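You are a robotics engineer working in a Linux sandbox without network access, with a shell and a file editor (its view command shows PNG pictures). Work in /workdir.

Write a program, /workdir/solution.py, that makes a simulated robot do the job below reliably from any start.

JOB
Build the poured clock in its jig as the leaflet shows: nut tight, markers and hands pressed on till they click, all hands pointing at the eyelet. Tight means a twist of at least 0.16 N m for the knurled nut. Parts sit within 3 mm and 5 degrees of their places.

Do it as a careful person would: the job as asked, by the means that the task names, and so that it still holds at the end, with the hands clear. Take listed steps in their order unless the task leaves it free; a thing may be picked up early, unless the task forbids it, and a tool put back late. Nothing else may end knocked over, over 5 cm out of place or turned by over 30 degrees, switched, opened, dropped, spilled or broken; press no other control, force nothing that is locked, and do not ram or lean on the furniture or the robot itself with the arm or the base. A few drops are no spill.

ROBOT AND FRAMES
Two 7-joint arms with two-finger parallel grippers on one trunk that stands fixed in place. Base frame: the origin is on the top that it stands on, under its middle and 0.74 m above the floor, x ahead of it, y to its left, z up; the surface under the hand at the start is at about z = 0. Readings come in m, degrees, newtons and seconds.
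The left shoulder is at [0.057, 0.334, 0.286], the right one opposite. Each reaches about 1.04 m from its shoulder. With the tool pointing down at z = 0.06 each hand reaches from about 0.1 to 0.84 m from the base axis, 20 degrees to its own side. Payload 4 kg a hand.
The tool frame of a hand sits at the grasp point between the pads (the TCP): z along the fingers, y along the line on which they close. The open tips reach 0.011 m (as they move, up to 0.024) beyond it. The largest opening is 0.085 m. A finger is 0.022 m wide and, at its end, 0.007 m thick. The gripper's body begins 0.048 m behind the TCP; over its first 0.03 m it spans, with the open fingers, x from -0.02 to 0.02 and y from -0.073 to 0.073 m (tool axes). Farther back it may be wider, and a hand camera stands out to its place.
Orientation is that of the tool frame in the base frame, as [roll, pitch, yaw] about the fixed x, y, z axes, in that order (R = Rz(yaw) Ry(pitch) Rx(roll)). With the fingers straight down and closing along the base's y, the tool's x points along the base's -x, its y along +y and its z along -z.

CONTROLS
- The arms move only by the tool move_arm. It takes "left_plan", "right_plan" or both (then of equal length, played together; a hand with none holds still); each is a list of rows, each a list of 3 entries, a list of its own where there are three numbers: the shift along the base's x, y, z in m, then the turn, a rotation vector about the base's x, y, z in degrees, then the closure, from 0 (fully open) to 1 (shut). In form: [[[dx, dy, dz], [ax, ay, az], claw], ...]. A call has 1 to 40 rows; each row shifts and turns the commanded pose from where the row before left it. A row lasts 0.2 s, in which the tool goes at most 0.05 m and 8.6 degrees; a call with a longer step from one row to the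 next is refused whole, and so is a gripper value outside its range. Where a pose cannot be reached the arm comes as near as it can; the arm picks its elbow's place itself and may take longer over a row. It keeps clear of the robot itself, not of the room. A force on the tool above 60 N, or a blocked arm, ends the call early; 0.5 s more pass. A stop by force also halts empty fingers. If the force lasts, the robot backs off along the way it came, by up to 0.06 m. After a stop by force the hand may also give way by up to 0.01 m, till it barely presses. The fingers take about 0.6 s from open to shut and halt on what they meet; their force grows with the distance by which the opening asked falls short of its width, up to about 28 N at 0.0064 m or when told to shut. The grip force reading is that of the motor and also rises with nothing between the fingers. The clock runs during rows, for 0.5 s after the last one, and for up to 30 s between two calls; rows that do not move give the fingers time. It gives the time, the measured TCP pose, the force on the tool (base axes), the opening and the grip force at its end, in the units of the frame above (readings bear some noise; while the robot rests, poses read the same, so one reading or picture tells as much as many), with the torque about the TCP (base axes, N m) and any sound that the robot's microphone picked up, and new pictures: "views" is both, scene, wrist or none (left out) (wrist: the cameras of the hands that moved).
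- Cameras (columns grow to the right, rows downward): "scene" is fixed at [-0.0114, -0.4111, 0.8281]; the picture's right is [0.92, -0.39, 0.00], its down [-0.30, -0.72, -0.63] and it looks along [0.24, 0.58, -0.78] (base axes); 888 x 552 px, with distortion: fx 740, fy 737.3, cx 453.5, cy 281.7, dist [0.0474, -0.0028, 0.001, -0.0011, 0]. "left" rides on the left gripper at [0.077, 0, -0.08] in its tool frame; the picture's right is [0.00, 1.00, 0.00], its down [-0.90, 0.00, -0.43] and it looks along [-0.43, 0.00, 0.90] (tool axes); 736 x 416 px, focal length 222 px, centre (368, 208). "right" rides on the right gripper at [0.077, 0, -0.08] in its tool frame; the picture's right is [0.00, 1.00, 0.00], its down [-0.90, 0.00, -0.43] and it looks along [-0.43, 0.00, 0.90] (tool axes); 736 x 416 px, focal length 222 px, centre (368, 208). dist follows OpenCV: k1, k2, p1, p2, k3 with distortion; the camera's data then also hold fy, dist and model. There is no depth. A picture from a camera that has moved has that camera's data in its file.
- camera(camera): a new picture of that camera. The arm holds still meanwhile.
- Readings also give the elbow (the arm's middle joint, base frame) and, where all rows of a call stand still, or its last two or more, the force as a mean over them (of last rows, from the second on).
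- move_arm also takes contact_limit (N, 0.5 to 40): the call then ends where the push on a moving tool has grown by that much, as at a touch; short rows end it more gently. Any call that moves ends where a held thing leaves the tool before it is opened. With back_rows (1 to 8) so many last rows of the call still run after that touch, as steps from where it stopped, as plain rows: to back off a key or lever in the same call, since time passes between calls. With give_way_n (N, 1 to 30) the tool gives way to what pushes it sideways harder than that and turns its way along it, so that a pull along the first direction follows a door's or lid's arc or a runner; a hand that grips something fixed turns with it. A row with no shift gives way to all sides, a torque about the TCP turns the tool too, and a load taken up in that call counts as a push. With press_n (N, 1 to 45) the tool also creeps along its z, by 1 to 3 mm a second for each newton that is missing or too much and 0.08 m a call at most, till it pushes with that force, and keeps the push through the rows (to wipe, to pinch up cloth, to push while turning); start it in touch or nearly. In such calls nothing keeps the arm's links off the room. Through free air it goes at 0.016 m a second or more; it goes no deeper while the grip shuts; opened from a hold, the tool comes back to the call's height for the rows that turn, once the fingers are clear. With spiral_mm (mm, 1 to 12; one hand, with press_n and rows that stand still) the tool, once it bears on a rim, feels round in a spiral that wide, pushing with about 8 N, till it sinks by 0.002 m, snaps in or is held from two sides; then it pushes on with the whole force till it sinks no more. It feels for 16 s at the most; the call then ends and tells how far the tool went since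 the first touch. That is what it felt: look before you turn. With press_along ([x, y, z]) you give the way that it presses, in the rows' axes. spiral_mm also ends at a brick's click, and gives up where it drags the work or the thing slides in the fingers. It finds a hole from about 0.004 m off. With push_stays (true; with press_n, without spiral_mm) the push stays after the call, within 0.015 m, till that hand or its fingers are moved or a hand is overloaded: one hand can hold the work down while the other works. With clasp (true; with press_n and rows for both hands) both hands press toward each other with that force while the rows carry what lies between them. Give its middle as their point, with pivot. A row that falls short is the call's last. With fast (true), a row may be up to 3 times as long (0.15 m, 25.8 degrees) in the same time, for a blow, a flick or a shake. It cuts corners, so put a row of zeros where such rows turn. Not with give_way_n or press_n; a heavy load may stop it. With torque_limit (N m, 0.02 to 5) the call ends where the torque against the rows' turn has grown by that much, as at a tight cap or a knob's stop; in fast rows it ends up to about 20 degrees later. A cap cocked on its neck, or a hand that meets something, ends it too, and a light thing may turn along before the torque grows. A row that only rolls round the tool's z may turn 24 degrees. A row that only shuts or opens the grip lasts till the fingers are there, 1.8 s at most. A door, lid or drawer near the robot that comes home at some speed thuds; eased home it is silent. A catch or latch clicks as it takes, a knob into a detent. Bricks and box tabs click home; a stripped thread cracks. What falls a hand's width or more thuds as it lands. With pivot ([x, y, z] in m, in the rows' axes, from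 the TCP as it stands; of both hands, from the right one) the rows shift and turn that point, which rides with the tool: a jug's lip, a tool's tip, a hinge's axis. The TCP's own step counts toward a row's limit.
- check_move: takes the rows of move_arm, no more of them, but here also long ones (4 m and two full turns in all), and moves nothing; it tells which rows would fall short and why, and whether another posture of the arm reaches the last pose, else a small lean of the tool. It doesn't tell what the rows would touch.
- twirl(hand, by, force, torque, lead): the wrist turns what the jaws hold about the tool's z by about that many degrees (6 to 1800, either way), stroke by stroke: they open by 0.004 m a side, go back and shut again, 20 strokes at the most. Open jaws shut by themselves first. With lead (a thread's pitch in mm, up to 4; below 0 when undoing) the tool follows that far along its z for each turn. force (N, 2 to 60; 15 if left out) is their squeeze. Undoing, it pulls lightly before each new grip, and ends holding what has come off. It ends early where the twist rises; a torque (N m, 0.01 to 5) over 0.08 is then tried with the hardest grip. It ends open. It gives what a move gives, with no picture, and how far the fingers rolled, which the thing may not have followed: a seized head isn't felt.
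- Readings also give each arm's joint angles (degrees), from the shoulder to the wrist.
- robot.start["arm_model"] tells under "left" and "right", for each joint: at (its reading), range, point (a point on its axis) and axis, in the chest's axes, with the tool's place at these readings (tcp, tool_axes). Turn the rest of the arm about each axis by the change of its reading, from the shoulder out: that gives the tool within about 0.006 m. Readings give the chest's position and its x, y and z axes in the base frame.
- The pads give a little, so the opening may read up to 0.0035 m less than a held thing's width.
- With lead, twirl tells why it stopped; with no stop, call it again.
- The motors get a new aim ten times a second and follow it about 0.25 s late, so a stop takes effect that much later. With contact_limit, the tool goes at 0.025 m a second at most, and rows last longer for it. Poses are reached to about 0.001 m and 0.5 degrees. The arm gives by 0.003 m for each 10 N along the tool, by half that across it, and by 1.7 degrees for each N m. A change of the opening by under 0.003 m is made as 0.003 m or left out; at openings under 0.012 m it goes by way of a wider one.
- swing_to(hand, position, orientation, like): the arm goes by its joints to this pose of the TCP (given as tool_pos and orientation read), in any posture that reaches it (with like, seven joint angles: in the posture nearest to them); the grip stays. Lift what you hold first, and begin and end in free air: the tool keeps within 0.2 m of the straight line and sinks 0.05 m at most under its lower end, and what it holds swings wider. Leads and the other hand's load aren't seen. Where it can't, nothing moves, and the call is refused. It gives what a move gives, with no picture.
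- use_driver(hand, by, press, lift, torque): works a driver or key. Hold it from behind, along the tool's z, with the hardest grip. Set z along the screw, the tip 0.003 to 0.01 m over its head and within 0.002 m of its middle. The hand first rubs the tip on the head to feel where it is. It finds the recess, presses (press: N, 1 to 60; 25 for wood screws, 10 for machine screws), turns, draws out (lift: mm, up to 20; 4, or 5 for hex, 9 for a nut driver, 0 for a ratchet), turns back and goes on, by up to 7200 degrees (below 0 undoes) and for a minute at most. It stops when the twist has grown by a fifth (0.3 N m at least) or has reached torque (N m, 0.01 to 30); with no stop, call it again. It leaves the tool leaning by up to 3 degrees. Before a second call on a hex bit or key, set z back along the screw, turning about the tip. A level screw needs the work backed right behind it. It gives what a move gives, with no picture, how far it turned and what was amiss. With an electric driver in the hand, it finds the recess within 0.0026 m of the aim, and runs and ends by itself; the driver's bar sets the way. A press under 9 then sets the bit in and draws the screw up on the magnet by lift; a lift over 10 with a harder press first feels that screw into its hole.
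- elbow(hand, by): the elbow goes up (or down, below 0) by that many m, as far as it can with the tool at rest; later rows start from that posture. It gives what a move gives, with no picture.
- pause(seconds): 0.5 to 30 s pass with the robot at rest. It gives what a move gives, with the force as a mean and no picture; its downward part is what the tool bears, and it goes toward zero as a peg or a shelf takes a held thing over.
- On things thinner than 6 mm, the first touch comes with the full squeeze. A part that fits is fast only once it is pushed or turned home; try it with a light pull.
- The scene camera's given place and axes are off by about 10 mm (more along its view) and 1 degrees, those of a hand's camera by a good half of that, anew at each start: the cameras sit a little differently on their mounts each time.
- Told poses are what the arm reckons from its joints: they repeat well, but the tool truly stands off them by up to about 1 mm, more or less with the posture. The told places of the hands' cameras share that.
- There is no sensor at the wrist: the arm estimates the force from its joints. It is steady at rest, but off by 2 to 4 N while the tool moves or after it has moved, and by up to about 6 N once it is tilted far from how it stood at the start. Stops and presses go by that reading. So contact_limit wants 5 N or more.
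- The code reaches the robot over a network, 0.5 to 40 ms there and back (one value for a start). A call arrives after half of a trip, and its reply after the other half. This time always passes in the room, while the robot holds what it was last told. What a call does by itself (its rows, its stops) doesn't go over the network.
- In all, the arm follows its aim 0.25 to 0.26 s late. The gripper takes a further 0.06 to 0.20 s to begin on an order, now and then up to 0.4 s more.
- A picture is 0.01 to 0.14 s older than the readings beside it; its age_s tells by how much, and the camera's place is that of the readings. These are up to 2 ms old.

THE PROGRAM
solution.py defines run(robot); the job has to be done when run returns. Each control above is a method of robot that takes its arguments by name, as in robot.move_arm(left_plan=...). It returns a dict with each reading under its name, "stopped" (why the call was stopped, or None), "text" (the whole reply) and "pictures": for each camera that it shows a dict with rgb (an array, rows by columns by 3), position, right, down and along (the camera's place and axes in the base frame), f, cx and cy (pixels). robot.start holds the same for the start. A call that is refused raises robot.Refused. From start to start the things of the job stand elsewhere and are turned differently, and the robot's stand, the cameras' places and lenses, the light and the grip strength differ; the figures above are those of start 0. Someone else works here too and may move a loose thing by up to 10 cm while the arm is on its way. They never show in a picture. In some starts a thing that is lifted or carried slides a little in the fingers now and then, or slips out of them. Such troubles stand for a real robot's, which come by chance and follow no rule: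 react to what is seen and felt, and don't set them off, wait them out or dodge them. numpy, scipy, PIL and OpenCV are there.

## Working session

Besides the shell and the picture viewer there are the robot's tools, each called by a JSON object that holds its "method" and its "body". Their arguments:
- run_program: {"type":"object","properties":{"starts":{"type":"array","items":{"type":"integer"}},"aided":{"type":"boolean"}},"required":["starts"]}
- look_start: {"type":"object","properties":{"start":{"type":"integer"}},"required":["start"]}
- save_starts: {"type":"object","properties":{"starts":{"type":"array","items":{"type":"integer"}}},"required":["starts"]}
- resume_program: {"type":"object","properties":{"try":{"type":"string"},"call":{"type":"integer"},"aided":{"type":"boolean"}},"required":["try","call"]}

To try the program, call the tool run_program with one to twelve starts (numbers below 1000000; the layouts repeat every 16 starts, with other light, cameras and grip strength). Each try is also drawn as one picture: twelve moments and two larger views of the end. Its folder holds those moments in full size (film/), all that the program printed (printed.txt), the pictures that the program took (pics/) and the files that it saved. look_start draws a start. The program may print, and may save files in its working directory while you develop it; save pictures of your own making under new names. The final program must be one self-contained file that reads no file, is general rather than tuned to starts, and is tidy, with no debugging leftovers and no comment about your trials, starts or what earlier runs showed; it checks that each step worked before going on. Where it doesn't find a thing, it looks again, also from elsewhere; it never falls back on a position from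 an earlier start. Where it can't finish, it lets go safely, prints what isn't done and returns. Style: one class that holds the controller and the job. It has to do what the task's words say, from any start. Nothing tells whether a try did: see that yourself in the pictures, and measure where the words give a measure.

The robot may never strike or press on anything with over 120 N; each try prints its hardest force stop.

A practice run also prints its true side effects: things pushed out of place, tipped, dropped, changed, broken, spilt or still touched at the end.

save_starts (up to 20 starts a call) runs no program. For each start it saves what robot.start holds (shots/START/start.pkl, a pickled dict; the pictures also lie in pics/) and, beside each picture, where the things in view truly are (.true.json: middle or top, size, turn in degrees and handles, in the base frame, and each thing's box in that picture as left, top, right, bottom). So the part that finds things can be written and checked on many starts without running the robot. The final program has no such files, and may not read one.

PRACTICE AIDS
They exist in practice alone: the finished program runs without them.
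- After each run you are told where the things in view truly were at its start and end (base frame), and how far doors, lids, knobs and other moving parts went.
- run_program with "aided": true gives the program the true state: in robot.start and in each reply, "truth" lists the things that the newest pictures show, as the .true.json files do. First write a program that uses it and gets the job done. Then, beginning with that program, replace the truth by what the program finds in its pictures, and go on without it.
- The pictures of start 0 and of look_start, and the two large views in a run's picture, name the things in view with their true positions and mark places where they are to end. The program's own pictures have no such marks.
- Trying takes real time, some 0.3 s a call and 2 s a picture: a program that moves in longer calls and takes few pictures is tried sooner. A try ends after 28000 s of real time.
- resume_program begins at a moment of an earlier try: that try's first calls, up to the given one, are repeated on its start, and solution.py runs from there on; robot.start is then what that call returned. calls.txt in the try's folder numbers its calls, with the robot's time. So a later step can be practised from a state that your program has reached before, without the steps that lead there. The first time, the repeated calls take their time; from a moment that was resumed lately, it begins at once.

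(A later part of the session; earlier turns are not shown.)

```bash
cd /workdir && cat src/a_head.py src/b_camera.py
```

```text
"""Builds the poured clock in its jig. Lengths are in mm and angles in degrees throughout."""
from contextlib import suppress
from functools import lru_cache
from types import SimpleNamespace

import cv2
import numpy as np
from scipy import ndimage
from scipy.optimize import differential_evolution, least_squares
from scipy.spatial.transform import Rotation

HANDS = ("left", "right")
SIDE = {"left": 1, "right": -1}
OTHER = {"left": "right", "right": "left"}
UP = np.array([0.0, 0.0, 1.0])
FULL_OPENING = 85.0
CAMERA = np.array([77.0, 0.0, -80.0])
TRAVEL_Z = 135.0
BENCH_LOW, BENCH_HIGH, BENCH_CELL = np.array([-60.0, -620.0]), np.array([660.0, 560.0]), 2.0
LOW_CLUTTER, TALL_CLUTTER = 18.0, 46.0
LEAFLET_SLOPE = 0.58
SURE, CERTAIN = 0.3, 0.4


# ---------------------------------------------------------------- geometry

def rot(axis, angle):
    cos, sin = np.cos(np.radians(angle)), np.sin(np.radians(angle))
    return np.array({"x": [[1, 0, 0], [0, cos, -sin], [0, sin, cos]], "y": [[cos, 0, sin], [0, 1, 0], [-sin, 0, cos]],
                     "z": [[cos, -sin, 0], [sin, cos, 0], [0, 0, 1]]}[axis])


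def frame(position, axes=np.eye(3)):
    pose = np.eye(4)
    pose[:3, :3], pose[:3, 3] = axes, position
    return pose


def shifted(pose, by):
    return frame(pose[:3, 3] + by, pose[:3, :3])


def at_height(pose, z):
    return shifted(pose, UP * (z - pose[2, 3]))


def turned(pose, angle):
    return frame(pose[:3, 3], rot("z", angle) @ pose[:3, :3])


def backed(pose, by):
    return shifted(pose, -by * pose[:3, 2])


def apply(pose, points):
    return np.asarray(points, float) @ pose[:3, :3].T + pose[:3, 3]


def unit(vectors):
    return vectors / (np.linalg.norm(vectors, axis=-1, keepdims=True) + 1e-12)


def wrap(angle, period=360.0):
    return (angle + period / 2) % period - period / 2


def bearing(vector):
    return np.degrees(np.arctan2(vector[1], vector[0]))


def toward(angle):
    return np.array([np.cos(np.radians(angle)), np.sin(np.radians(angle)), 0.0])


def apart(a, b):
    """Distance between two places, seen from above."""
    return float(np.hypot(a[0] - b[0], a[1] - b[1]))


def tool_axes(heading, lean=0.0):
    """Fingers down, the camera looking along the heading; a lean points the fingers that way too."""
    return rot("z", heading) @ rot("y", -lean) @ np.diag([-1.0, 1.0, -1.0])


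def fingertip(opening):
    """How far the tips reach beyond the TCP."""
    return 10.8 + 0.955 * (np.sqrt(57.12 ** 2 - (opening / 2 - 4.9) ** 2) - 43.0)


def grip_pose(point, heading, width, lean=0.0, inset=11.0):
    """The tool pose whose pads end level with the point; their far edge lies inset beyond it."""
    axes = tool_axes(heading, lean)
    return frame(point + inset * toward(heading) - axes @ [-11, 0, fingertip(width)], axes)


def arm_from(model, chest):
    """The arm as a shoulder, an elbow and a wrist, from the robot's own description."""
    points, axes = np.array(model["point"]) * 1000, np.array(model["axis"])

    def span(first, last, along):
        return abs((last - first) @ axes[along])

    chain, signs = np.eye(3), []
    for name, axis, angle in zip("zyzyzyz", axes, model["at"]):
        signs.append(np.sign(chain[:, "xyz".index(name)] @ axis))
        chain = chain @ rot(name, signs[-1] * angle)
    return SimpleNamespace(shoulder=chest + [*points[0, :2], points[1, 2]], upper=span(points[1], points[3], 2),
                           fore=span(points[3], points[5], 4),
                           hand=span(points[5], np.array(model["tcp"]) * 1000, 6), signs=np.array(signs),
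                           flange=chain.T @ np.array(model["tool_axes"]).T, limits=np.array(model["range"]))


def wrist_of(arm, pose):
    """Where the wrist lies from the shoulder."""
    return pose[:3, 3] - arm.hand * pose[:3, 2] - arm.shoulder


def within_reach(arm, pose, nearest=0.0):
    """The pose, shifted level till the wrist is neither nearer the shoulder than that nor stretched out."""
    wrist = wrist_of(arm, pose)
    radius = np.hypot(*wrist[:2])
    farthest = np.sqrt(max(0, (0.97 * (arm.upper + arm.fore)) ** 2 - wrist[2] ** 2))
    return shifted(pose, unit(wrist * [1, 1, 0]) * (min(max(radius, nearest), farthest) - radius))


def postures(arm, pose):
    """The joint angles that reach a pose, each with a cost that grows near limits and singularities."""
    reach = wrist_of(arm, pose)
    distance = np.linalg.norm(reach)
    bend = (distance ** 2 - arm.upper ** 2 - arm.fore ** 2) / (2 * arm.upper * arm.fore)
    if not np.cos(np.radians(arm.limits[3, 1] - 2)) < bend < np.cos(np.radians(26)):
        return []
    elbow = np.degrees(np.arccos(bend))
    opening = np.degrees(np.arctan2(arm.fore * np.sin(np.radians(elbow)), arm.upper + arm.fore * bend))
    upright = rot("z", bearing(reach)) @ rot("y", np.degrees(np.arccos(reach[2] / distance)) - opening)
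    swivels = np.repeat([0, 25, -25, 50, -50], 2)
    upper = Rotation.from_rotvec(np.outer(swivels, unit(reach)), degrees=True).as_matrix() @ upright
    wrist = (upper @ rot("y", elbow)).transpose(0, 2, 1) @ pose[:3, :3] @ arm.flange.T
    first, second = (np.degrees([np.arctan2(m[:, 1, 2], m[:, 0, 2]), np.arccos(np.clip(m[:, 2, 2], -1, 1)),
                                 np.arctan2(m[:, 2, 1], -m[:, 2, 0])]).T for m in (upper, wrist))
    second[1::2] = second[1::2] * [1, -1, 1] + [180, 0, 180]
    joints = wrap(arm.signs * np.c_[first, np.full(len(first), elbow), second])
    margins = np.minimum(joints - arm.limits[:, 0], arm.limits[:, 1] - joints)
    costs = (2 * (np.maximum(0, 1 - margins / [40, 20, 40, 8, 50, 20, 70]) ** 2).sum(1) + (swivels / 60) ** 2
             + 2 * np.maximum(0, 1 - abs(joints[:, 5]) / 30) + (joints[:, 4] / 150) ** 2 + max(0, 45 - elbow) / 8)
    return [(costs[i], joints[i]) for i in np.argsort(costs) if margins[i].min() > 2]


def heading_of(pose):
    return bearing(pose[:3, 1]) - 90


def blend(start, goal, share):
    turn = Rotation.from_matrix(goal[:3, :3] @ start[:3, :3].T).as_rotvec()
    return frame(start[:3, 3] + share * (goal[:3, 3] - start[:3, 3]),
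                 Rotation.from_rotvec(share * turn).as_matrix() @ start[:3, :3])


def between(start, goal, step, spin=None, least=1):
    """Evenly spaced poses after start up to goal; spin says how far to turn about the vertical."""
    if spin is None:
        spin = wrap(heading_of(goal) - heading_of(start))
    unspun = turned(goal, -spin)
    tilt = np.degrees(Rotation.from_matrix(unspun[:3, :3] @ start[:3, :3].T).magnitude())
    distance = np.linalg.norm(goal[:3, 3] - start[:3, 3])
    count = int(np.ceil(max(least, distance / step - 1e-6, np.hypot(spin, tilt) / 8 - 1e-6)))
    return [turned(blend(start, unspun, n / count), spin * n / count) for n in range(1, count + 1)]


# ---------------------------------------------------------------- pictures

def gripper_boxes(opening):
    """The gripper as convex blocks, each given by its corners in the tool frame."""
    tip, gap = fingertip(opening), opening / 2
    blocks = [[(x, y, z) for x in (-20, 20) for y, z in ((-73, -48), (73, -48), (-45, -110), (45, -110))]]
    for side in (-1, 1):
        blocks.append([(x, side * y, z) for x in (-11, 11)
                       for y, z in ((gap, tip), (gap + 7, tip), (gap, tip - 38), (gap + 15, tip - 38))])
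        blocks.append([(x, side * y, z) for x in (-19, 19)
                       for y, z in ((gap, tip - 38), (gap + 24, tip - 38), (8, -48), (73, -48))])
    return np.array(blocks, float)


def view_from(picture, camera, tool, opening):
    """A picture with its camera as the robot tells it, and the pose and opening of the hand that took it."""
    axes = Rotation.from_matrix(np.array([picture[key] for key in ("right", "down", "along")]).T).as_matrix()
    told = frame(np.array(picture["position"]) * 1000, axes)
    view = SimpleNamespace(raw=np.ascontiguousarray(picture["rgb"]), told=told, tool=tool, opening=opening,
                           f=picture["f"], centre=np.array([picture["cx"], picture["cy"]]) - 0.5)
    return corrected(view, camera)


def corrected(view, camera):
    """Applies what is known of the camera: its mount, its arm's offset and its colour cast."""
    view.pose = view.told @ camera.mount
    hidden = np.zeros(view.raw.shape[:2], np.uint8)
    for block in gripper_boxes(view.opening):
        corners = project(view, apply(view.tool, np.maximum(block, [-99, -99, -85])))
        cv2.fillConvexPoly(hidden, cv2.convexHull(np.clip(corners, -3000, 3000).astype(np.int32)), 1)
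    view.clear = 1 - cv2.dilate(hidden, np.ones((5, 5)), borderValue=1)
    view.pose = shifted(view.pose, -camera.offset)
    view.balance = np.diag(128 / camera.grey)
    view.maps = {}
    return view


def colours(view):
    return cv2.transform(view.raw.astype(np.float32), view.balance)


def project(view, points):
    local = (np.asarray(points, float) - view.pose[:3, 3]) @ view.pose[:3, :3]
    return local[..., :2] / np.maximum(local[..., 2:], 1.0) * view.f + view.centre


def sample(image, pixels, method=cv2.INTER_LINEAR):
    """The image at any array of pixel places; zero outside it."""
    flat = np.clip(pixels, -10, 10000).astype(np.float32).reshape(-1, 2)
    padded = np.concatenate([flat, np.zeros((512 - len(flat) % 512, 2), np.float32)]).reshape(-1, 512, 2)
    values = cv2.remap(image, padded, None, method).reshape(-1, *image.shape[2:])[:len(flat)]
    return values.reshape(pixels.shape[:-1] + image.shape[2:])


def match_features(views):
    """For each spot seen in two views: the views' numbers and the rays to it in the cameras' axes."""
    sift, matcher = cv2.SIFT_create(contrastThreshold=0.015, enable_precise_upscale=True), cv2.BFMatcher()
    features = []
    for view in views:
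        points, looks = sift.detectAndCompute(view.raw.mean(2).astype(np.uint8), view.clear)
        small = [i for i, point in enumerate(points) if point.size < 10]
        flat = (np.array([points[i].pt for i in small]) - view.centre) / view.f
        features.append((unit(np.c_[flat, np.ones(len(flat))]), looks[small]))
    pairs = np.array([(i, j, *features[i][0][best.queryIdx], *features[j][0][best.trainIdx])
                      for i in range(len(views)) for j in range(i)
                      if np.linalg.norm(views[i].told[:3, 3] - views[j].told[:3, 3]) > 40
                      for best, second in matcher.knnMatch(features[i][1], features[j][1], k=2)
                      if best.distance < 0.75 * second.distance])
    pairs = pairs[np.linalg.norm(pairs[:, 2:5] - pairs[:, 5:], axis=1) > 0.03]
    return pairs[:, :2].astype(int), pairs[:, 2:].reshape(-1, 2, 3)


def nudge(x):
    """The small motion that three shifts and a rotation vector stand for."""
    return frame(x[:3], Rotation.from_rotvec(x[3:6], degrees=True).as_matrix())


def measure_camera(views):
    """The mount and colour cast of a hand's camera, from spots that its views have in common."""
    numbers, rays = match_features(views)
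    told = np.array([view.told for view in views])

    def lines(x):
        poses = (told @ nudge(x))[numbers]
        return poses[..., :3, 3], np.einsum("npij,npj->npi", poses[..., :3, :3], rays)

    def misses(x):
        origins, ways = lines(x)
        normals = np.cross((origins[:, 1] - origins[:, 0])[:, None], ways)
        return views[0].f * (normals[:, 0] * ways[:, 1]).sum(1) / np.linalg.norm(normals, axis=(1, 2))

    x, spread = np.zeros(6), np.array([12, 12, 16, 0.8, 0.8, 0.8])
    for scale in (6, 3, 1.5, 0.6):
        x = least_squares(lambda x: np.r_[np.arctan(misses(x) / scale), x / spread], x, x_scale=spread, max_nfev=30).x
    origins, ways = lines(x)
    good = (abs(misses(x)) < 0.7) & ((ways[:, 0] * ways[:, 1]).sum(1) < 0.97)
    across = np.eye(3) - ways[good, :, :, None] * ways[good, :, None, :]
    spots = np.linalg.solve(across.sum(1), np.einsum("npij,npj->ni", across, origins[good])[..., None])[..., 0]
    pixels = np.concatenate([view.raw[view.clear > 0][::9] for view in views]).astype(float)
    plain = np.ptp(pixels, axis=1) < 0.22 * pixels.max(1)
    return SimpleNamespace(mount=nudge(x), offset=np.zeros(3), grey=np.median(pixels[plain], 0), spots=spots)


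def edge_field(image, blur=0.8):
    """Edge direction at twice its angle, with a length from 0 to 1 that tells how clear the edge is."""
    smooth = cv2.GaussianBlur(image, (0, 0), blur)
    dx, dy = (cv2.Sobel(smooth, cv2.CV_32F, a, 1 - a, scale=0.125) for a in (1, 0))
    xx, yy, xy = (cv2.transform(product, np.ones((1, 3))) for product in (dx * dx, dy * dy, dx * dy))
    return np.dstack([xx - yy, 2 * xy]) / (xx + yy + 80 / blur)[..., None]


def ramp(values, low, high):
    return np.clip((values - low) / (high - low), 0, 1)


def worth_of_pixels(view):
    """Falls with the distance to the bench and the slant of the sight line; zero on the gripper."""
    rows, columns = np.indices(view.clear.shape)
    rays = np.dstack([columns - view.centre[0], rows - view.centre[1], np.full(rows.shape, view.f)])
    steep = np.maximum(0, -unit(rays) @ view.pose[2, :3])
    return view.clear * (200 / view.pose[2, 3] * steep ** 2) ** 2


def tint_map(view, name):
    """How well each pixel fits the named tint, from 0 to 1."""
    red, green, blue = cv2.split(cv2.GaussianBlur(colours(view), (0, 0), 0.7) + 1)
    light = (red + green + blue) / 3
    typical = np.median(light[view.clear > 0])
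    if name == "black":
        return ramp(np.maximum(red, green) / typical, 0.8, 0.6) * ramp(blue / red, 0.6, 0.8)
    if name == "pitch black":
        return ramp(np.maximum(red, green) / typical, 0.62, 0.4) * ramp(blue / red, 0.6, 0.8)
    if name == "brass":
        return ramp(blue / green, 0.7, 0.55) * ramp(green / red, 0.6, 0.72) * ramp(green / red, 1.12, 1.04)
    if name == "red":
        return ramp(green / red, 0.56, 0.42) * ramp(blue / green, 0.65, 0.85)
    if name == "wood":
        return ramp(blue / red, 0.8, 0.65) * ramp(green / red, 0.5, 0.6) * ramp(green / red, 0.98, 0.9)
    plain = ramp(np.ptp([red, green, blue], axis=0) / light, 0.26, 0.12)
    if name == "plain":
        return plain
    contrast = light / (2.0 * cv2.medianBlur(np.clip(light / 2, 0, 255).astype(np.uint8), 45) + 1)
    if name == "white":
        return plain * ramp(contrast, 1.05, 1.3)
    return plain * ramp(contrast, 1.22, 1.12) * ramp(light / typical, 0.4, 0.55)


def layer(view, name):
    """The view's edges, the worth of its pixels or one of its tints, worked out once and kept in bytes."""
    if name not in view.maps:
        image = edge_field(colours(view)) if name == "edges" else worth_of_pixels(view) if name == "worth" \
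            else tint_map(view, name)
        step = float(abs(image).max()) / 127 + 1e-9
        view.maps[name] = np.round(image / step).astype(np.int8), step
    image, step = view.maps[name]
    return np.multiply(image, step, dtype=np.float32)
```

```bash
cd /workdir && cat src/c_shapes.py src/e_grasps.py
```

```text
# ---------------------------------------------------------------- the kit's parts as shapes

def circle(radius, at=(0, 0), count=None):
    angles = np.linspace(0, 2 * np.pi, count or int(np.clip(radius * 3, 12, 90)), endpoint=False)
    return np.c_[np.cos(angles), np.sin(angles)] * radius + at


def square(half):
    return np.array([(half, half), (-half, half), (-half, -half), (half, -half)], float)


def raised(points, z):
    return np.c_[points, np.full(len(points), z)]


def contour(corners, z, spacing=None):
    """Points, tangents and lengths round a level loop: at its corners, or spaced along its sides."""
    corners = raised(corners, z)
    sides = np.roll(corners, -1, 0) - corners
    if spacing is None:
        return np.c_[corners, unit(sides + np.roll(sides, 1, 0)), np.linalg.norm(sides, axis=1)]
    return np.vstack([stroke(corner, corner + side, spacing) for corner, side in zip(corners, sides)])


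def stroke(start, end, spacing):
    length = np.linalg.norm(end - start)
    count = int(np.ceil(length / spacing))
    along = (np.arange(count)[:, None] + 0.5) / count
    return np.c_[start + along * (end - start), np.tile([*(end - start) / length, length / count], (count, 1))]


def solid(corners, low, high, spacing=None):
    """An upright convex body; without a spacing it is round, and its sides show only as an outline."""
    corners = np.array(corners, float)
    normals = raised(unit((np.roll(corners, -1, 0) - corners)[:, ::-1] * [1, -1]), 0)
    planes = np.vstack([np.c_[normals, (normals[:, :2] * corners).sum(1)], [0, 0, 1, high], [0, 0, -1, -low]])
    rims = [contour(corners, z, spacing) for z in ((low, high) if high - low > 2 else (high,))]
    return SimpleNamespace(corners=corners, low=low, high=high, planes=planes, rims=np.vstack(rims))


def corners_of(body):
    return np.vstack([raised(body.corners, body.low), raised(body.corners, body.high)])


def outline(part, eye):
    """The edges of a part that show from the eye, all in the part's own frame."""
    edges = part.lines + [body.rims for body in part.solids]
    for body in part.solids:
        facing = body.planes[:-2, :3] @ eye > body.planes[:-2, 3]
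        if body.high - body.low > 4:
            edges += [stroke(np.r_[corner, body.low + 0.5], np.r_[corner, body.high - 0.5], 2)
                      for corner in body.corners[facing != np.roll(facing, 1)]]
    edges = np.vstack(edges)
    for body in part.solids:
        outside = edges[:, :3] @ body.planes[:, :3].T - body.planes[:, 3] + 0.05
        rate = (eye - edges[:, :3]) @ body.planes[:, :3].T + 1e-9
        enter = np.where(rate < 0, -outside / rate, 0).max(1)
        leave = np.where(rate > 0, -outside / rate, 1).min(1)
        edges = edges[np.maximum(enter, 0) > leave]
    return edges


def cue(tint, height, radius, rings=()):
    """What gives a part away from afar: a patch of a tint, or circles, at a height over its foot."""
    return SimpleNamespace(tint=tint, height=height, radius=radius, rings=rings)


def kit_part(name, solids, lines=(), tint=None, paint=(), middle=0.0, repeat=0, **facts):
    """A part: its bodies and lines, points that show its tint, and the turn after which it looks the same."""
    return SimpleNamespace(name=name, solids=solids, lines=list(lines), tint=tint, paint=np.array(paint, float),
                           middle=middle * UP, repeat=repeat, **facts)


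def washer(name, radius, thickness, tint, seat, tips, thread=0.0):
    return kit_part(name, [solid(circle(radius), 0, thickness)], [contour(circle(BORE), thickness)], tint,
                    raised(circle((radius + BORE) / 2, count=8), thickness), kind="washer", top=thickness,
                    cue=cue(tint, thickness, radius, (radius, BORE)), width=2 * radius, rests=(16.0,), seat=seat,
                    landing=seat + thread, tips=tips, straddle=15.0)


def marker(name, radius, peg, tint, paint):
    return kit_part(name, [solid(circle(radius), 5, 15), solid(circle(peg), 0, 5)], [], tint, paint, 10.0,
                    kind="marker", top=15.0, cue=cue(tint, 11, radius), width=2 * radius, peg=2 * peg,
                    rests=(0.0, TRAY_TOP - 5), seat=48.0, tips=7.5, straddle=0.0)


def clock_hand(name, hub, bore, top, blade, length, tint, seat):
    taper = length - 2.5 * blade
    shape = [(hub - 1, -blade), (taper, -blade), (length, -0.5), (length, 0.5), (taper, blade), (hub - 1, blade)]
    paint = [(x, 0, top - 1) for x in (-0.7 * hub, 0.7 * hub, 0.4 * length, 0.7 * length)]
    return kit_part(name, [solid(circle(hub), 0, top), solid(shape, 3.5, 5, 2.5)],
                    [contour(circle(bore), top)] if bore else [], tint, paint, repeat=360, kind="hand", top=top,
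                    cue=cue(tint, top, hub, (hub, bore) if bore else (hub,)), width=2 * hub, rests=(14.0,), seat=seat,
                    tips=0.5, straddle=2 * bore + 2.5 if bore else 0.0)


def jig_wall(start, span):
    arc = np.array([toward(angle)[:2] for angle in np.arange(start, start + span + 1, 15)])
    return np.vstack([81 * arc, 68 * arc[::-1]])


BORE = 5.15
EYELET = 50.0
JIG_BASE = 10.0
TRAY_TOP = 14.0
POCKET_FLOOR = 28.0
HOURS = [74 * toward(-30 * hour) for hour in range(12)]

JIG = kit_part("jig", [], [contour(jig_wall(start, 150), 46, 7) for start in (-75, 105)]
               + [contour(square(half), 34, 5) for half in (28.7, 34)],
               repeat=180, kind="jig", top=46.0, cue=cue(None, 46, 81, (68, 81)), rests=(0.0,))
JIG_BULK = kit_part("jig", [solid(square(82), 0, JIG_BASE), solid(square(34), 10, 34), solid(circle(3, (EYELET, 0)), 10, 58)]
                    + [solid(jig_wall(start, 15), 10, 46) for start in [*range(-75, 75, 15), *range(105, 255, 15)]])
ROBOT_BULK = kit_part("robot", [solid(circle(50, (57, 334 * side)), 0, 300) for side in (-1, 1)]
                      + [solid(circle(50), 0, 100), solid(circle(25), 0, 400), solid(square(1) * (72, 27), 0, 110)])
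MOVEMENT = kit_part("movement", [solid(square(27.5), 0, 16, 3), solid(circle(5), 16, 36.5),
                                 solid(circle(3.5), 36.5, 44), solid(circle(2), 44, 55)], [], "black",
                    raised(square(18), 16), repeat=90, kind="movement", top=16.0, cue=cue("brass", 27, 6), width=56.0,
                    rests=(0.0,), seat=POCKET_FLOOR, landing=POCKET_FLOOR, tips=8.0, straddle=24.0)
FACE = kit_part("face", [solid(circle(90), 0, 6)],
                [contour(circle(5.1), 6), contour(circle(3.5, (EYELET, 0)), 6), contour(circle(6.2, (EYELET, 0)), 6)]
                + [contour(circle(3.8 if hour % 3 else 4.8, place[:2]), 6) for hour, place in enumerate(HOURS)],
                repeat=360, kind="face", top=6.0, cue=cue(None, 6, 90, (90,)), width=180.0, rests=(45.0,), seat=47.0)
RUBBER = washer("rubber washer", 13.6, 3.0, "black", 44.0, -1.5)
STEEL = washer("steel washer", 11.8, 1.6, "plain", 53.0, -3.0)
NUT = washer("nut", 11.2, 8.0, "brass", 54.6, 1.2, 5.4)
LARGE = marker("large marker", 7.7, 3.3, "brass", raised(circle(6, count=8), 7))
SMALL = marker("small marker", 6.0, 2.5, "white", np.outer((6, 10, 14), UP))
HOUR_HAND = clock_hand("hour hand", 8.1, 3.5, 5.8, 4.6, 50.0, "black", 65.0)
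MINUTE_HAND = clock_hand("minute hand", 7.1, 2.1, 5.8, 3.5, 66.0, "white", 71.0)
SECOND_HAND = clock_hand("second hand", 5.1, 0, 7.8, 1.2, 72.0, "red", 77.0)


def resting_poses(part, levels, place):
    """How a part may rest with its middle over a place: upright on each level, a marker also toppled."""
    turns = np.arange(0, part.repeat, 3 if part is FACE else 6) if part.repeat else [0]
    poses = [frame(UP * level, rot("z", turn)) for level in levels for turn in turns]
    for level in (level for level in levels if part.kind == "marker" and level not in part.rests[1:]):
        poses.append(frame(UP * (level + 15), rot("y", 180)))
        poses += [frame(UP * (level + height), rot("z", turn) @ rot("y", tilt)) @ frame(-part.middle)
                  for tilt, height in ((90, part.width / 2), (45, (part.width / 2 + 5) * 0.707))
                  for turn in range(0, 360, 20)]
    return [shifted(pose, place * [1, 1, 0]) for pose in poses]


# ---------------------------------------------------------------- ways to take hold

def grips_for(thing, rack_heading):
    """Each way to take a thing: its use (mount it, pass it on, or only move it), a cost, a pose and a width."""
    part, pose = thing.part, thing.pose
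    if part.kind == "marker":
        return standing_marker_grips(thing) if abs(pose[2, 2]) > 0.9 else toppled_marker_grips(thing)
    if pose[2, 2] < np.cos(np.radians(6)):
        return askew_grips(thing)
    racked = abs(pose[2, 3] - part.rests[0]) < 1.5
    if part.repeat:
        headings = bearing(pose[:3, 0]) + np.arange(0, 360, min(part.repeat, 180))
    else:
        headings = rack_heading + np.arange(0, 360, 180 if racked else 20)
    point = apply(pose, UP * (part.tips if racked else max(part.tips, 0.3)))
    return [("mount", 0, grip_pose(point, heading, part.width), part.width) for heading in headings]


def askew_grips(thing):
    """A part that lies askew is taken by its sides, best at a slant from which it can be set down upright."""
    part, grips = thing.part, []
    for heading in range(0, 360, part.repeat or 180):
        for lean in range(-180, 180, 15):
            for along, depth in ((0, 6), (0, 0), (-0.3, 3), (0.3, 3)):
                point = UP * part.top / 2 + along * part.width * toward(heading)
                pose = thing.pose @ backed(frame(point, tool_axes(heading, lean)), fingertip(part.width) - depth)
                cost = max(0, lean - 30, -50 - lean) / 15 + abs(along) - depth / 20 + 2 * (1 + pose[2, 2])
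                grips += [("move", cost, pose, part.width)] if pose[2, 2] < -0.35 else []
    return grips


def standing_marker_grips(thing):
    part, upright = thing.part, thing.pose[2, 2] > 0
    use, height, width = ("mount", part.tips, part.width) if upright else ("pass", 5.2, part.peg)
    point, low = apply(thing.pose, UP * height), place_of(thing) - UP * (4 if upright else 2.5)
    grips = []
    for heading in range(0, 360, 15):
        grips += [(use, abs(inset - 11) / 10, grip_pose(point, heading, width, 0, inset), width) for inset in (11, 5, 17)]
        grips += [("move", 4 - lean / 30, grip_pose(low, heading, part.width, lean, inset), part.width)
                  for lean, inset in ((-20, 7), (-35, 3))]
    return grips


def toppled_marker_grips(thing):
    """A toppled marker lies on its head's side, or is propped on its peg. It is taken by peg, sides or ends."""
    part, along, middle = thing.part, bearing(thing.pose[:3, 2]), place_of(thing)
    propped, stances = thing.pose[2, 2] > 0.3, ((0, 11), (0, 4), (0, 18), (-25, 4))
    grips = [("mount", 1, thing.pose @ grip_pose(UP * part.tips, 0, part.width, 0, 6), part.width)] if propped else []
    for roll in (0, -8, 8):
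        rolled = frame(middle, rot("z", along) @ rot("x", roll) @ rot("z", -along)) @ frame(-middle)
        low, cost = (2.3 if roll else 4) * UP, abs(roll) / 8
        ways = [(middle, along + turn, part.width) for turn in (0, 180)]
        if not propped:
            grips.append(("pass", cost, rolled @ grip_pose(apply(thing.pose, UP * 4.2) - low, along, part.peg, 0, 0), part.peg))
            ways += [(apply(thing.pose, UP * part.top / 2), along + turn, part.top) for turn in (90, 270)]
        grips += [("move", 4 + cost - lean / 30 + abs(inset - 11) / 20,
                   rolled @ grip_pose(point - low, heading, width, lean, inset), width)
                  for point, heading, width in ways for lean, inset in stances]
    return grips


def likeness(first, second):
    """How much two options are bound to fail together: the same hand, with its wrist and camera at like places."""
    wrists, cameras = (np.linalg.norm(apply(first.pose, point) - apply(second.pose, point))
                       for point in (-300 * UP, CAMERA))
    return (first.hand == second.hand) * (np.exp(-wrists / 60) + 2 * np.exp(-cameras / 40))


def cradle(angle, flips, squeeze):
    """Both hands' poses in the face's frame, their open fingers' edges against its rim from either side."""
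    reach = 11 + np.sqrt((FACE.width / 2) ** 2 - (CRADLE_OPENING / 2) ** 2) - squeeze
    return {hand: grip_pose(SIDE[hand] * reach * toward(angle) - 8 * UP, angle + flip, CRADLE_OPENING)
            for hand, flip in zip(HANDS, flips)}


def on_the_table(part, pose):
    """The pose with the part's middle over the origin and its lowest point on the table."""
    lowest = min(apply(pose, corners_of(body))[:, 2].min() for body in part.solids)
    return shifted(pose, -np.r_[apply(pose, part.middle)[:2], lowest])


def stances_for(load):
    """How a held part may be set down, each way with a cost: a marker as it lay, the rest as upright as can be."""
    if load.part.kind == "marker":
        return [(0, on_the_table(load.part, load.rest))]
    return [(abs(tilt) / 12, on_the_table(load.part, nudge(np.r_[0, 0, 0, tilt * load.grip[1, :3]])))
            for tilt in range(-105, 106, 15)]
```

```bash
cd /workdir && cat src/d_find.py
```

```text
# ---------------------------------------------------------------- finding parts in pictures

def grid_over(low, high, cell):
    xs, ys = (np.arange(a, b, cell) for a, b in zip(low, high))
    return np.stack(np.meshgrid(xs, ys, [0.0], indexing="ij"), -1)[:, :, 0]


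def laid_flat(view, image, grid):
    """What an image of the view shows at the points of a level grid."""
    steps = np.array([grid[0, 1] - grid[0, 0], grid[1, 0] - grid[0, 0], grid[0, 0] - view.pose[:3, 3]])
    lens = np.array([[view.f, 0, view.centre[0]], [0, view.f, view.centre[1]], [0, 0, 1]])
    return cv2.warpPerspective(image, lens @ (steps @ view.pose[:3, :3]).T, grid.shape[1::-1],
                               flags=cv2.WARP_INVERSE_MAP | cv2.INTER_LINEAR)


def from_above(views, grid, read):
    """The mean over the views of what they show on a level grid; near views count most."""
    total, weights = 0, np.float32(1e-3)
    for view in views:
        weight = cv2.erode(laid_flat(view, layer(view, "worth"), grid), np.ones((3, 3)))[..., None]
        total = total + np.atleast_3d(read(view)) * weight
        weights = weights + weight
    return total / weights


def likely_places(views, cue, level, low, high, count):
    """Where the views agree on a cue, the likeliest place first."""
    cell = 3.0 if cue.radius > 40 else 1.5
    grid = grid_over(low, high, cell) + UP * (level + cue.height)
    across = grid_over(*np.outer([-1, 1], [1, 1]) * (np.ceil(cue.radius * 1.8 / cell) + [[0], [0.5]]) * cell, cell)
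    radius, angle = np.linalg.norm(across, axis=2), np.arctan2(across[..., 0], across[..., 1])

    def match(image, kernel, scale):
        return cv2.filter2D(image, -1, kernel / scale.sum(), borderType=cv2.BORDER_CONSTANT)

    score = 1.0
    if cue.tint:
        tint = from_above(views, grid, lambda view: laid_flat(view, layer(view, cue.tint), grid))[..., 0]
        inner, outer = radius < cue.radius * 0.9, abs(radius / cue.radius - 1.55) < 0.25
        score = match(tint, inner, inner) - (0 if cue.rings else 0.8 * match(tint, outer, outer))
    if cue.rings:
        field = from_above(views, grid, lambda view: edge_field(laid_flat(view, colours(view), grid), 0.6))
        band = sum(np.exp(-((radius - ring) / cell) ** 2) for ring in cue.rings)
        score = score * np.maximum(0, sum(match(field[..., i], band * wave(2 * angle), band)
                                          for i, wave in enumerate((np.cos, np.sin))))
    peaks = np.argwhere((score == ndimage.maximum_filter(score, int(2 * cue.radius / cell) | 1)) & (score > 0.06))
    peaks = sorted(map(tuple, peaks), key=lambda peak: -score[peak])[:count]
    return [(score[peak], grid[peak] * [1, 1, 0]) for peak in peaks]


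def best_views(views, place, count):
    """The views that show a place best, from sides that differ."""
    worth = np.array([sample(layer(view, "worth"), project(view, place + raised(square(8), 0))).min() for view in views])
    sides = unit(np.array([view.pose[:3, 3] for view in views]) - place)
    worth[worth < 0.15 * worth.max()] = 0
    chosen = []
    while len(chosen) < count and worth.any():
        chosen.append(views[worth.argmax()])
        worth *= np.minimum(1, np.linalg.norm(sides - sides[worth.argmax()], axis=1) / 0.8)
    return chosen


def projected_edges(view, part, pose):
    """A part's visible edge points, and their pixel places, normals and lengths in the view."""
    edges = outline(part, apply(np.linalg.inv(pose), view.pose[:3, 3]))
    pixels = project(view, apply(pose, edges[:, :3]))
    along = project(view, apply(pose, edges[:, :3] + 0.1 * edges[:, 3:6])) - pixels
    seen = sample(view.clear, pixels) > 0
    lengths = np.linalg.norm(along, axis=1) * 10 * edges[:, 6]
    return edges[seen, :3], pixels[seen], unit(along[seen, ::-1] * [1, -1]), lengths[seen]


def best_shift(views, part, pose, shifts, doubts=0.0):
    """Tries a pose at each shift: edges found count for it, edges missing against it."""
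    total = np.zeros(len(shifts)) - doubts
    for view in views:
        points, _, normals, lengths = projected_edges(view, part, pose)
        field = sample(layer(view, "edges"), project(view, apply(pose, points) + shifts[:, None]))
        doubled = np.c_[normals[:, 0] ** 2 - normals[:, 1] ** 2, 2 * normals.prod(1)]
        total += ((field * doubled).sum(2) - 0.3) @ lengths
    return total.max(), shifted(pose, shifts[total.argmax()])


def nearest_edges(view, pixels, normals, reach):
    """How far along its normal each pixel's edge lies, and how sure that edge is."""
    steps = np.arange(-reach - 1, reach + 1.01, 0.25)
    line = pixels[:, None] + normals[:, None] * steps[:, None]
    lines = np.array([line + side * normals[:, None, ::-1] * [1, -1] for side in (-0.7, 0, 0.7)])
    profile = sample(colours(view), lines, cv2.INTER_CUBIC).mean(0)
    slope, steps = np.linalg.norm(profile[:, 4:] - profile[:, :-4], axis=2), steps[3:-3]
    before, here, after = slope[:, :-2], slope[:, 1:-1], slope[:, 2:]
    worth = (here >= after) * (here > before) * np.sqrt(here) * np.exp(-(steps / reach) ** 2)
    best = np.arange(len(pixels)), worth.argmax(1)
    bend = np.minimum(before[best] - 2 * here[best] + after[best], -1e-6)
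    offsets = steps[best[1]] + np.clip(0.125 * (before[best] - after[best]) / bend, -0.25, 0.25)
    return offsets, ramp(here[best], 4, 18) * (worth.max(1) > 0)


def refine(views, part, pose, loose=(3, 3, 0.01, 0.01, 0.01, 5), axes=np.eye(3), wide=()):
    """Draws a pose onto the edges in the views; loose says how far it may be off along and about the axes."""
    start, total = pose, np.zeros(6)
    pivot = frame(apply(pose, part.middle), axes)
    for reach in (*wide, 2.5, 1.5, 1, 1):
        rows = []
        for view in views:
            points, pixels, normals, lengths = projected_edges(view, part, pose)
            points = apply(pose, points)
            lever = np.radians(points - apply(pose, part.middle))
            motions = [*axes.T, *(np.cross(axis, lever) for axis in axes.T)]
            rates = [((project(view, points + 0.01 * motion) - pixels) * normals).sum(1) * 100 for motion in motions]
            rows.append(np.column_stack([*nearest_edges(view, pixels, normals, reach), lengths, *rates]))
        rows = np.vstack(rows)
        offsets, sure, lengths, rates = rows[:, 0], rows[:, 1], rows[:, 2], rows[:, 3:]
        prior, change = 1 / np.square(loose), np.zeros(6)
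        for _ in range(8):
            weights = sure / (1 + ((offsets - rates @ change) / (0.35 * reach)) ** 2) ** 2
            change = np.linalg.solve((rates.T * weights) @ rates + np.diag(prior),
                                     (rates.T * weights) @ offsets - prior * total)
        total += change
        pose = pivot @ nudge(total) @ np.linalg.inv(pivot) @ start
    hits = sure * np.exp(-((offsets - rates @ change) / 0.7) ** 2)
    tint = share_of(views, part.tint, apply(pose, part.paint)) if part.tint else 1.0
    fit = hits @ lengths / (lengths.sum() + 1)
    return SimpleNamespace(part=part, pose=pose, views=views, gain=(hits - 0.35) @ lengths / len(views), fit=fit,
                           quality=fit * ramp(tint, 0.1, 0.45))


def as_expected(seen):
    """Whether a part shows where it should be; glare may wash out its tint, but not its edges."""
    return seen.quality > SURE or seen.fit > 0.55


def place_of(thing):
    return apply(thing.pose, thing.part.middle)


def share_of(views, tint, points):
    """How much of the points shows a tint, from 0 to 1."""
    seen, tints = (np.array([sample(image(view), project(view, points)) for view in views])
                   for image in (lambda view: view.clear, lambda view: layer(view, tint)))
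    return float((tints * seen).sum() / (seen.sum() + 0.01))


def identify(views, part, poses, span=3.75, **freedom):
    """The pose, among those given and their level shifts, that best explains the views."""
    shifts = grid_over([-span] * 2, [span + 0.1] * 2, 1.25).reshape(-1, 3)
    stances = {}
    for pose in poses:
        stances.setdefault(tuple(pose[2, 2:].round(1)), []).append(best_shift(views, part, pose, shifts))
    likely = [pose for tried in stances.values() for _, pose in sorted(tried, key=lambda item: -item[0])[:3]]
    return max((refine(views, part, pose, **freedom) for pose in likely), key=lambda found: found.gain)


def search(views, part, levels, low, high, known, count, **freedom):
    """The best sightings of a part within the bounds, on the bench or on top of the known things."""
    floors = heights_of(known)
    claimed = ndimage.maximum_filter(floors, 5)

    def may_rest(level, place):
        if look_up(floors, place) > 0:
            return abs(look_up(floors, place) - level) < 1
        return look_up(claimed, place) < level + 1 and (level in part.rests or level <= TRAY_TOP)

    places = [(score, place, level) for level in levels
              for score, place in likely_places(views, part.cue, level, low, high, count + 30) if may_rest(level, place)]
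    sightings, tried = [], []
    for score, place, level in sorted(places, key=lambda item: -item[0]):
        near = best_views(views, place + UP * (level + part.top), 4 if part.kind == "marker" else 3)
        if near and len(tried) < count + 3 * len(levels) and all(apart(place, other) > 10 for other in tried):
            tried.append(place)
            alike = [other for other in levels if abs(other - level) < 20 and may_rest(other, place)]
            found = identify(near, part, resting_poses(part, alike, place), **freedom)
            if part.kind == "marker" and not look_up(floors, place):
                on_table = place_of(found)[2] < 12
                ground = raised(circle(part.width / 2 + 9, place[:2]), 0 if on_table else TRAY_TOP)
                found.quality *= ramp(share_of(near, "table" if on_table else "wood", ground), 0.2, 0.75)
            sightings.append((found.quality * (1 + score), found))
    return [found for _, found in sorted(sightings, key=lambda item: -item[0]) if found.quality > SURE][:count]


def tumbled(views, part, tint, place):
    """The part in any way that it may lie near a place: fitted by its silhouette, then drawn onto its edges."""
    body, span = part.solids[0], part.width / 2 + 3
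    corners, centred = corners_of(body), frame(-UP * (body.low + body.high) / 2)
    patches = [[cv2.getRectSubPix(image * view.clear, (201, 201), tuple(project(view, place))) for image in
                (layer(view, tint) - 0.45, 3 * cv2.GaussianBlur(np.linalg.norm(layer(view, "edges"), axis=2), (0, 0), 1))]
               for view in views]

    def pose_from(x, flip=0):
        return frame(x[:3], rot("z", x[3]) @ rot("y", x[4] + flip) @ rot("z", x[5])) @ centred

    def misfit(x):
        points = np.vstack([apply(pose_from(x), corners), place])
        total = 100 * max(0, -points[:, 2].min())
        for view, (tinted, edges) in zip(views, patches):
            pixels, inside, rim = project(view, points), np.zeros_like(tinted), np.zeros_like(edges)
            hull = cv2.convexHull(np.int32(8 * (pixels[:-1] - pixels[-1] + 100)))
            total -= np.vdot(cv2.fillConvexPoly(inside, hull, 1, shift=3), tinted)
            total -= np.vdot(cv2.polylines(rim, [hull], True, 1, shift=3), edges)
        return total

    bounds = [*(place[:2, None] + [-span, span]), (max(0, place[2] - 2 * span), place[2] + 2 * span),
              (0, 360), (-90, 90), (0, part.repeat)]
    best = differential_evolution(misfit, bounds, seed=0, maxiter=70, tol=0.003, polish=False).x
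    return max((refine(views, part, pose_from(best, flip), (2, 2, 2, 5, 5, 5), wide=(4,)) for flip in (0, 180)),
               key=lambda found: found.gain)


def rummage(views, part, low, high, known):
    """Sightings of a part that has fallen and may lie askew on anything."""
    if part.kind == "hand" or part.tint in (None, "plain"):
        return []
    tint = "pitch black" if part.tint == "black" else part.tint
    floors, alike = heights_of(known), [place_of(thing) for thing in known if thing.part.tint == part.tint]
    patches = [(score, place + UP * height) for height in range(6, 70, 8)
               for score, place in likely_places(views, cue(tint, height, 0.45 * part.width), 0, low, high, 20)
               if look_up(floors, place) < 90 and all(apart(place, other) > 12 for other in alike)]
    places = []
    for _, place in sorted(patches, key=lambda item: -item[0]):
        if all(apart(place, other) > part.width for other in places):
            places.append(place)
    sightings = [tumbled(best_views(views, place, 4), part, tint, place) for place in places[:3]]
    for found in sightings:
        found.quality *= 1.0 if part is MOVEMENT else 0.72  # a small shape that may turn freely fits many a speck
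    return [found for found in sightings if found.quality > SURE]


# ---------------------------------------------------------------- free room

def footprints(views):
    """Where something stands on the bench: no two views see the bare table through a spot just above it."""
    grid = grid_over(BENCH_LOW, BENCH_HIGH, BENCH_CELL) + 9 * UP
    through = sum(laid_flat(view, layer(view, "table") * (layer(view, "worth") > 0.03), grid) for view in views)
    gaps, _ = ndimage.label(~ndimage.binary_closing(through < 1.3, iterations=2))
    return ndimage.binary_opening((gaps == 0) | (np.bincount(gaps.ravel())[gaps] < 300), iterations=2)


def heights_of(things):
    """A map of the bench that tells how high these things stand."""
    heights = np.zeros(np.ceil((BENCH_HIGH - BENCH_LOW) / BENCH_CELL).astype(int), np.float32)
    bodies = [apply(thing.pose, corners_of(body)) for thing in things for body in thing.part.solids]
    for corners in sorted(bodies, key=lambda corners: corners[:, 2].max()):
        cells = np.round((corners[:, :2] - BENCH_LOW) / BENCH_CELL).astype(np.int32)
        cv2.fillConvexPoly(heights, cv2.convexHull(cells[:, ::-1].copy()), corners[:, 2].max())
    return heights


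def look_up(chart, points):
    cells = np.round((points[..., :2] - BENCH_LOW) / BENCH_CELL).astype(int)
    return chart[tuple(np.moveaxis(np.clip(cells, 0, np.array(chart.shape[:2]) - 1), -1, 0))]


def with_margins(heights):
    return np.dstack([cv2.dilate(heights, cv2.getStructuringElement(cv2.MORPH_ELLIPSE, (size, size)))
                      for size in (1, 3, 5, 9)])


@lru_cache
def hand_points(opening):
    """Points all over the fingers, the gripper, its camera and the wrist, in the tool frame."""
    points = [block[0] + x * (block[4] - block[0]) + np.array([1 - y, y, 0, 0]) @ (block[:4] - block[0]) * (1 - z)
              + np.array([0, 0, 1 - y, y]) @ (block[:4] - block[0]) * z
              for block in gripper_boxes(opening) for x in np.linspace(0, 1, 5) for y in (0, 0.5, 1)
              for z in (0, 0.15, 0.4, 1)]
    return np.vstack([points, raised(square(20) + CAMERA[:2], CAMERA[2] + 15)]
                     + [raised(circle(50, count=12), z) for z in (-110, -170, -230)])


def blocks_sight(room, pose, place):
    """Whether something tall stands between a hand's camera and a place."""
    line = place + np.outer(np.linspace(0.3, 1, 20), apply(pose, CAMERA) - place)
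    return bool((look_up(room, line)[:, 3] > np.maximum(line[:, 2], 60)).any())


def crowding(room, pose, opening):
    """A cost for how near a hand comes to what stands round it; room holds the heights with their margins."""
    points = apply(pose, hand_points(round(opening)))
    inside = look_up(room, points) > points[:, 2:]
    return float(np.sqrt(inside.sum(0)) @ [3, 0.8, 0.25, 0.08])
```

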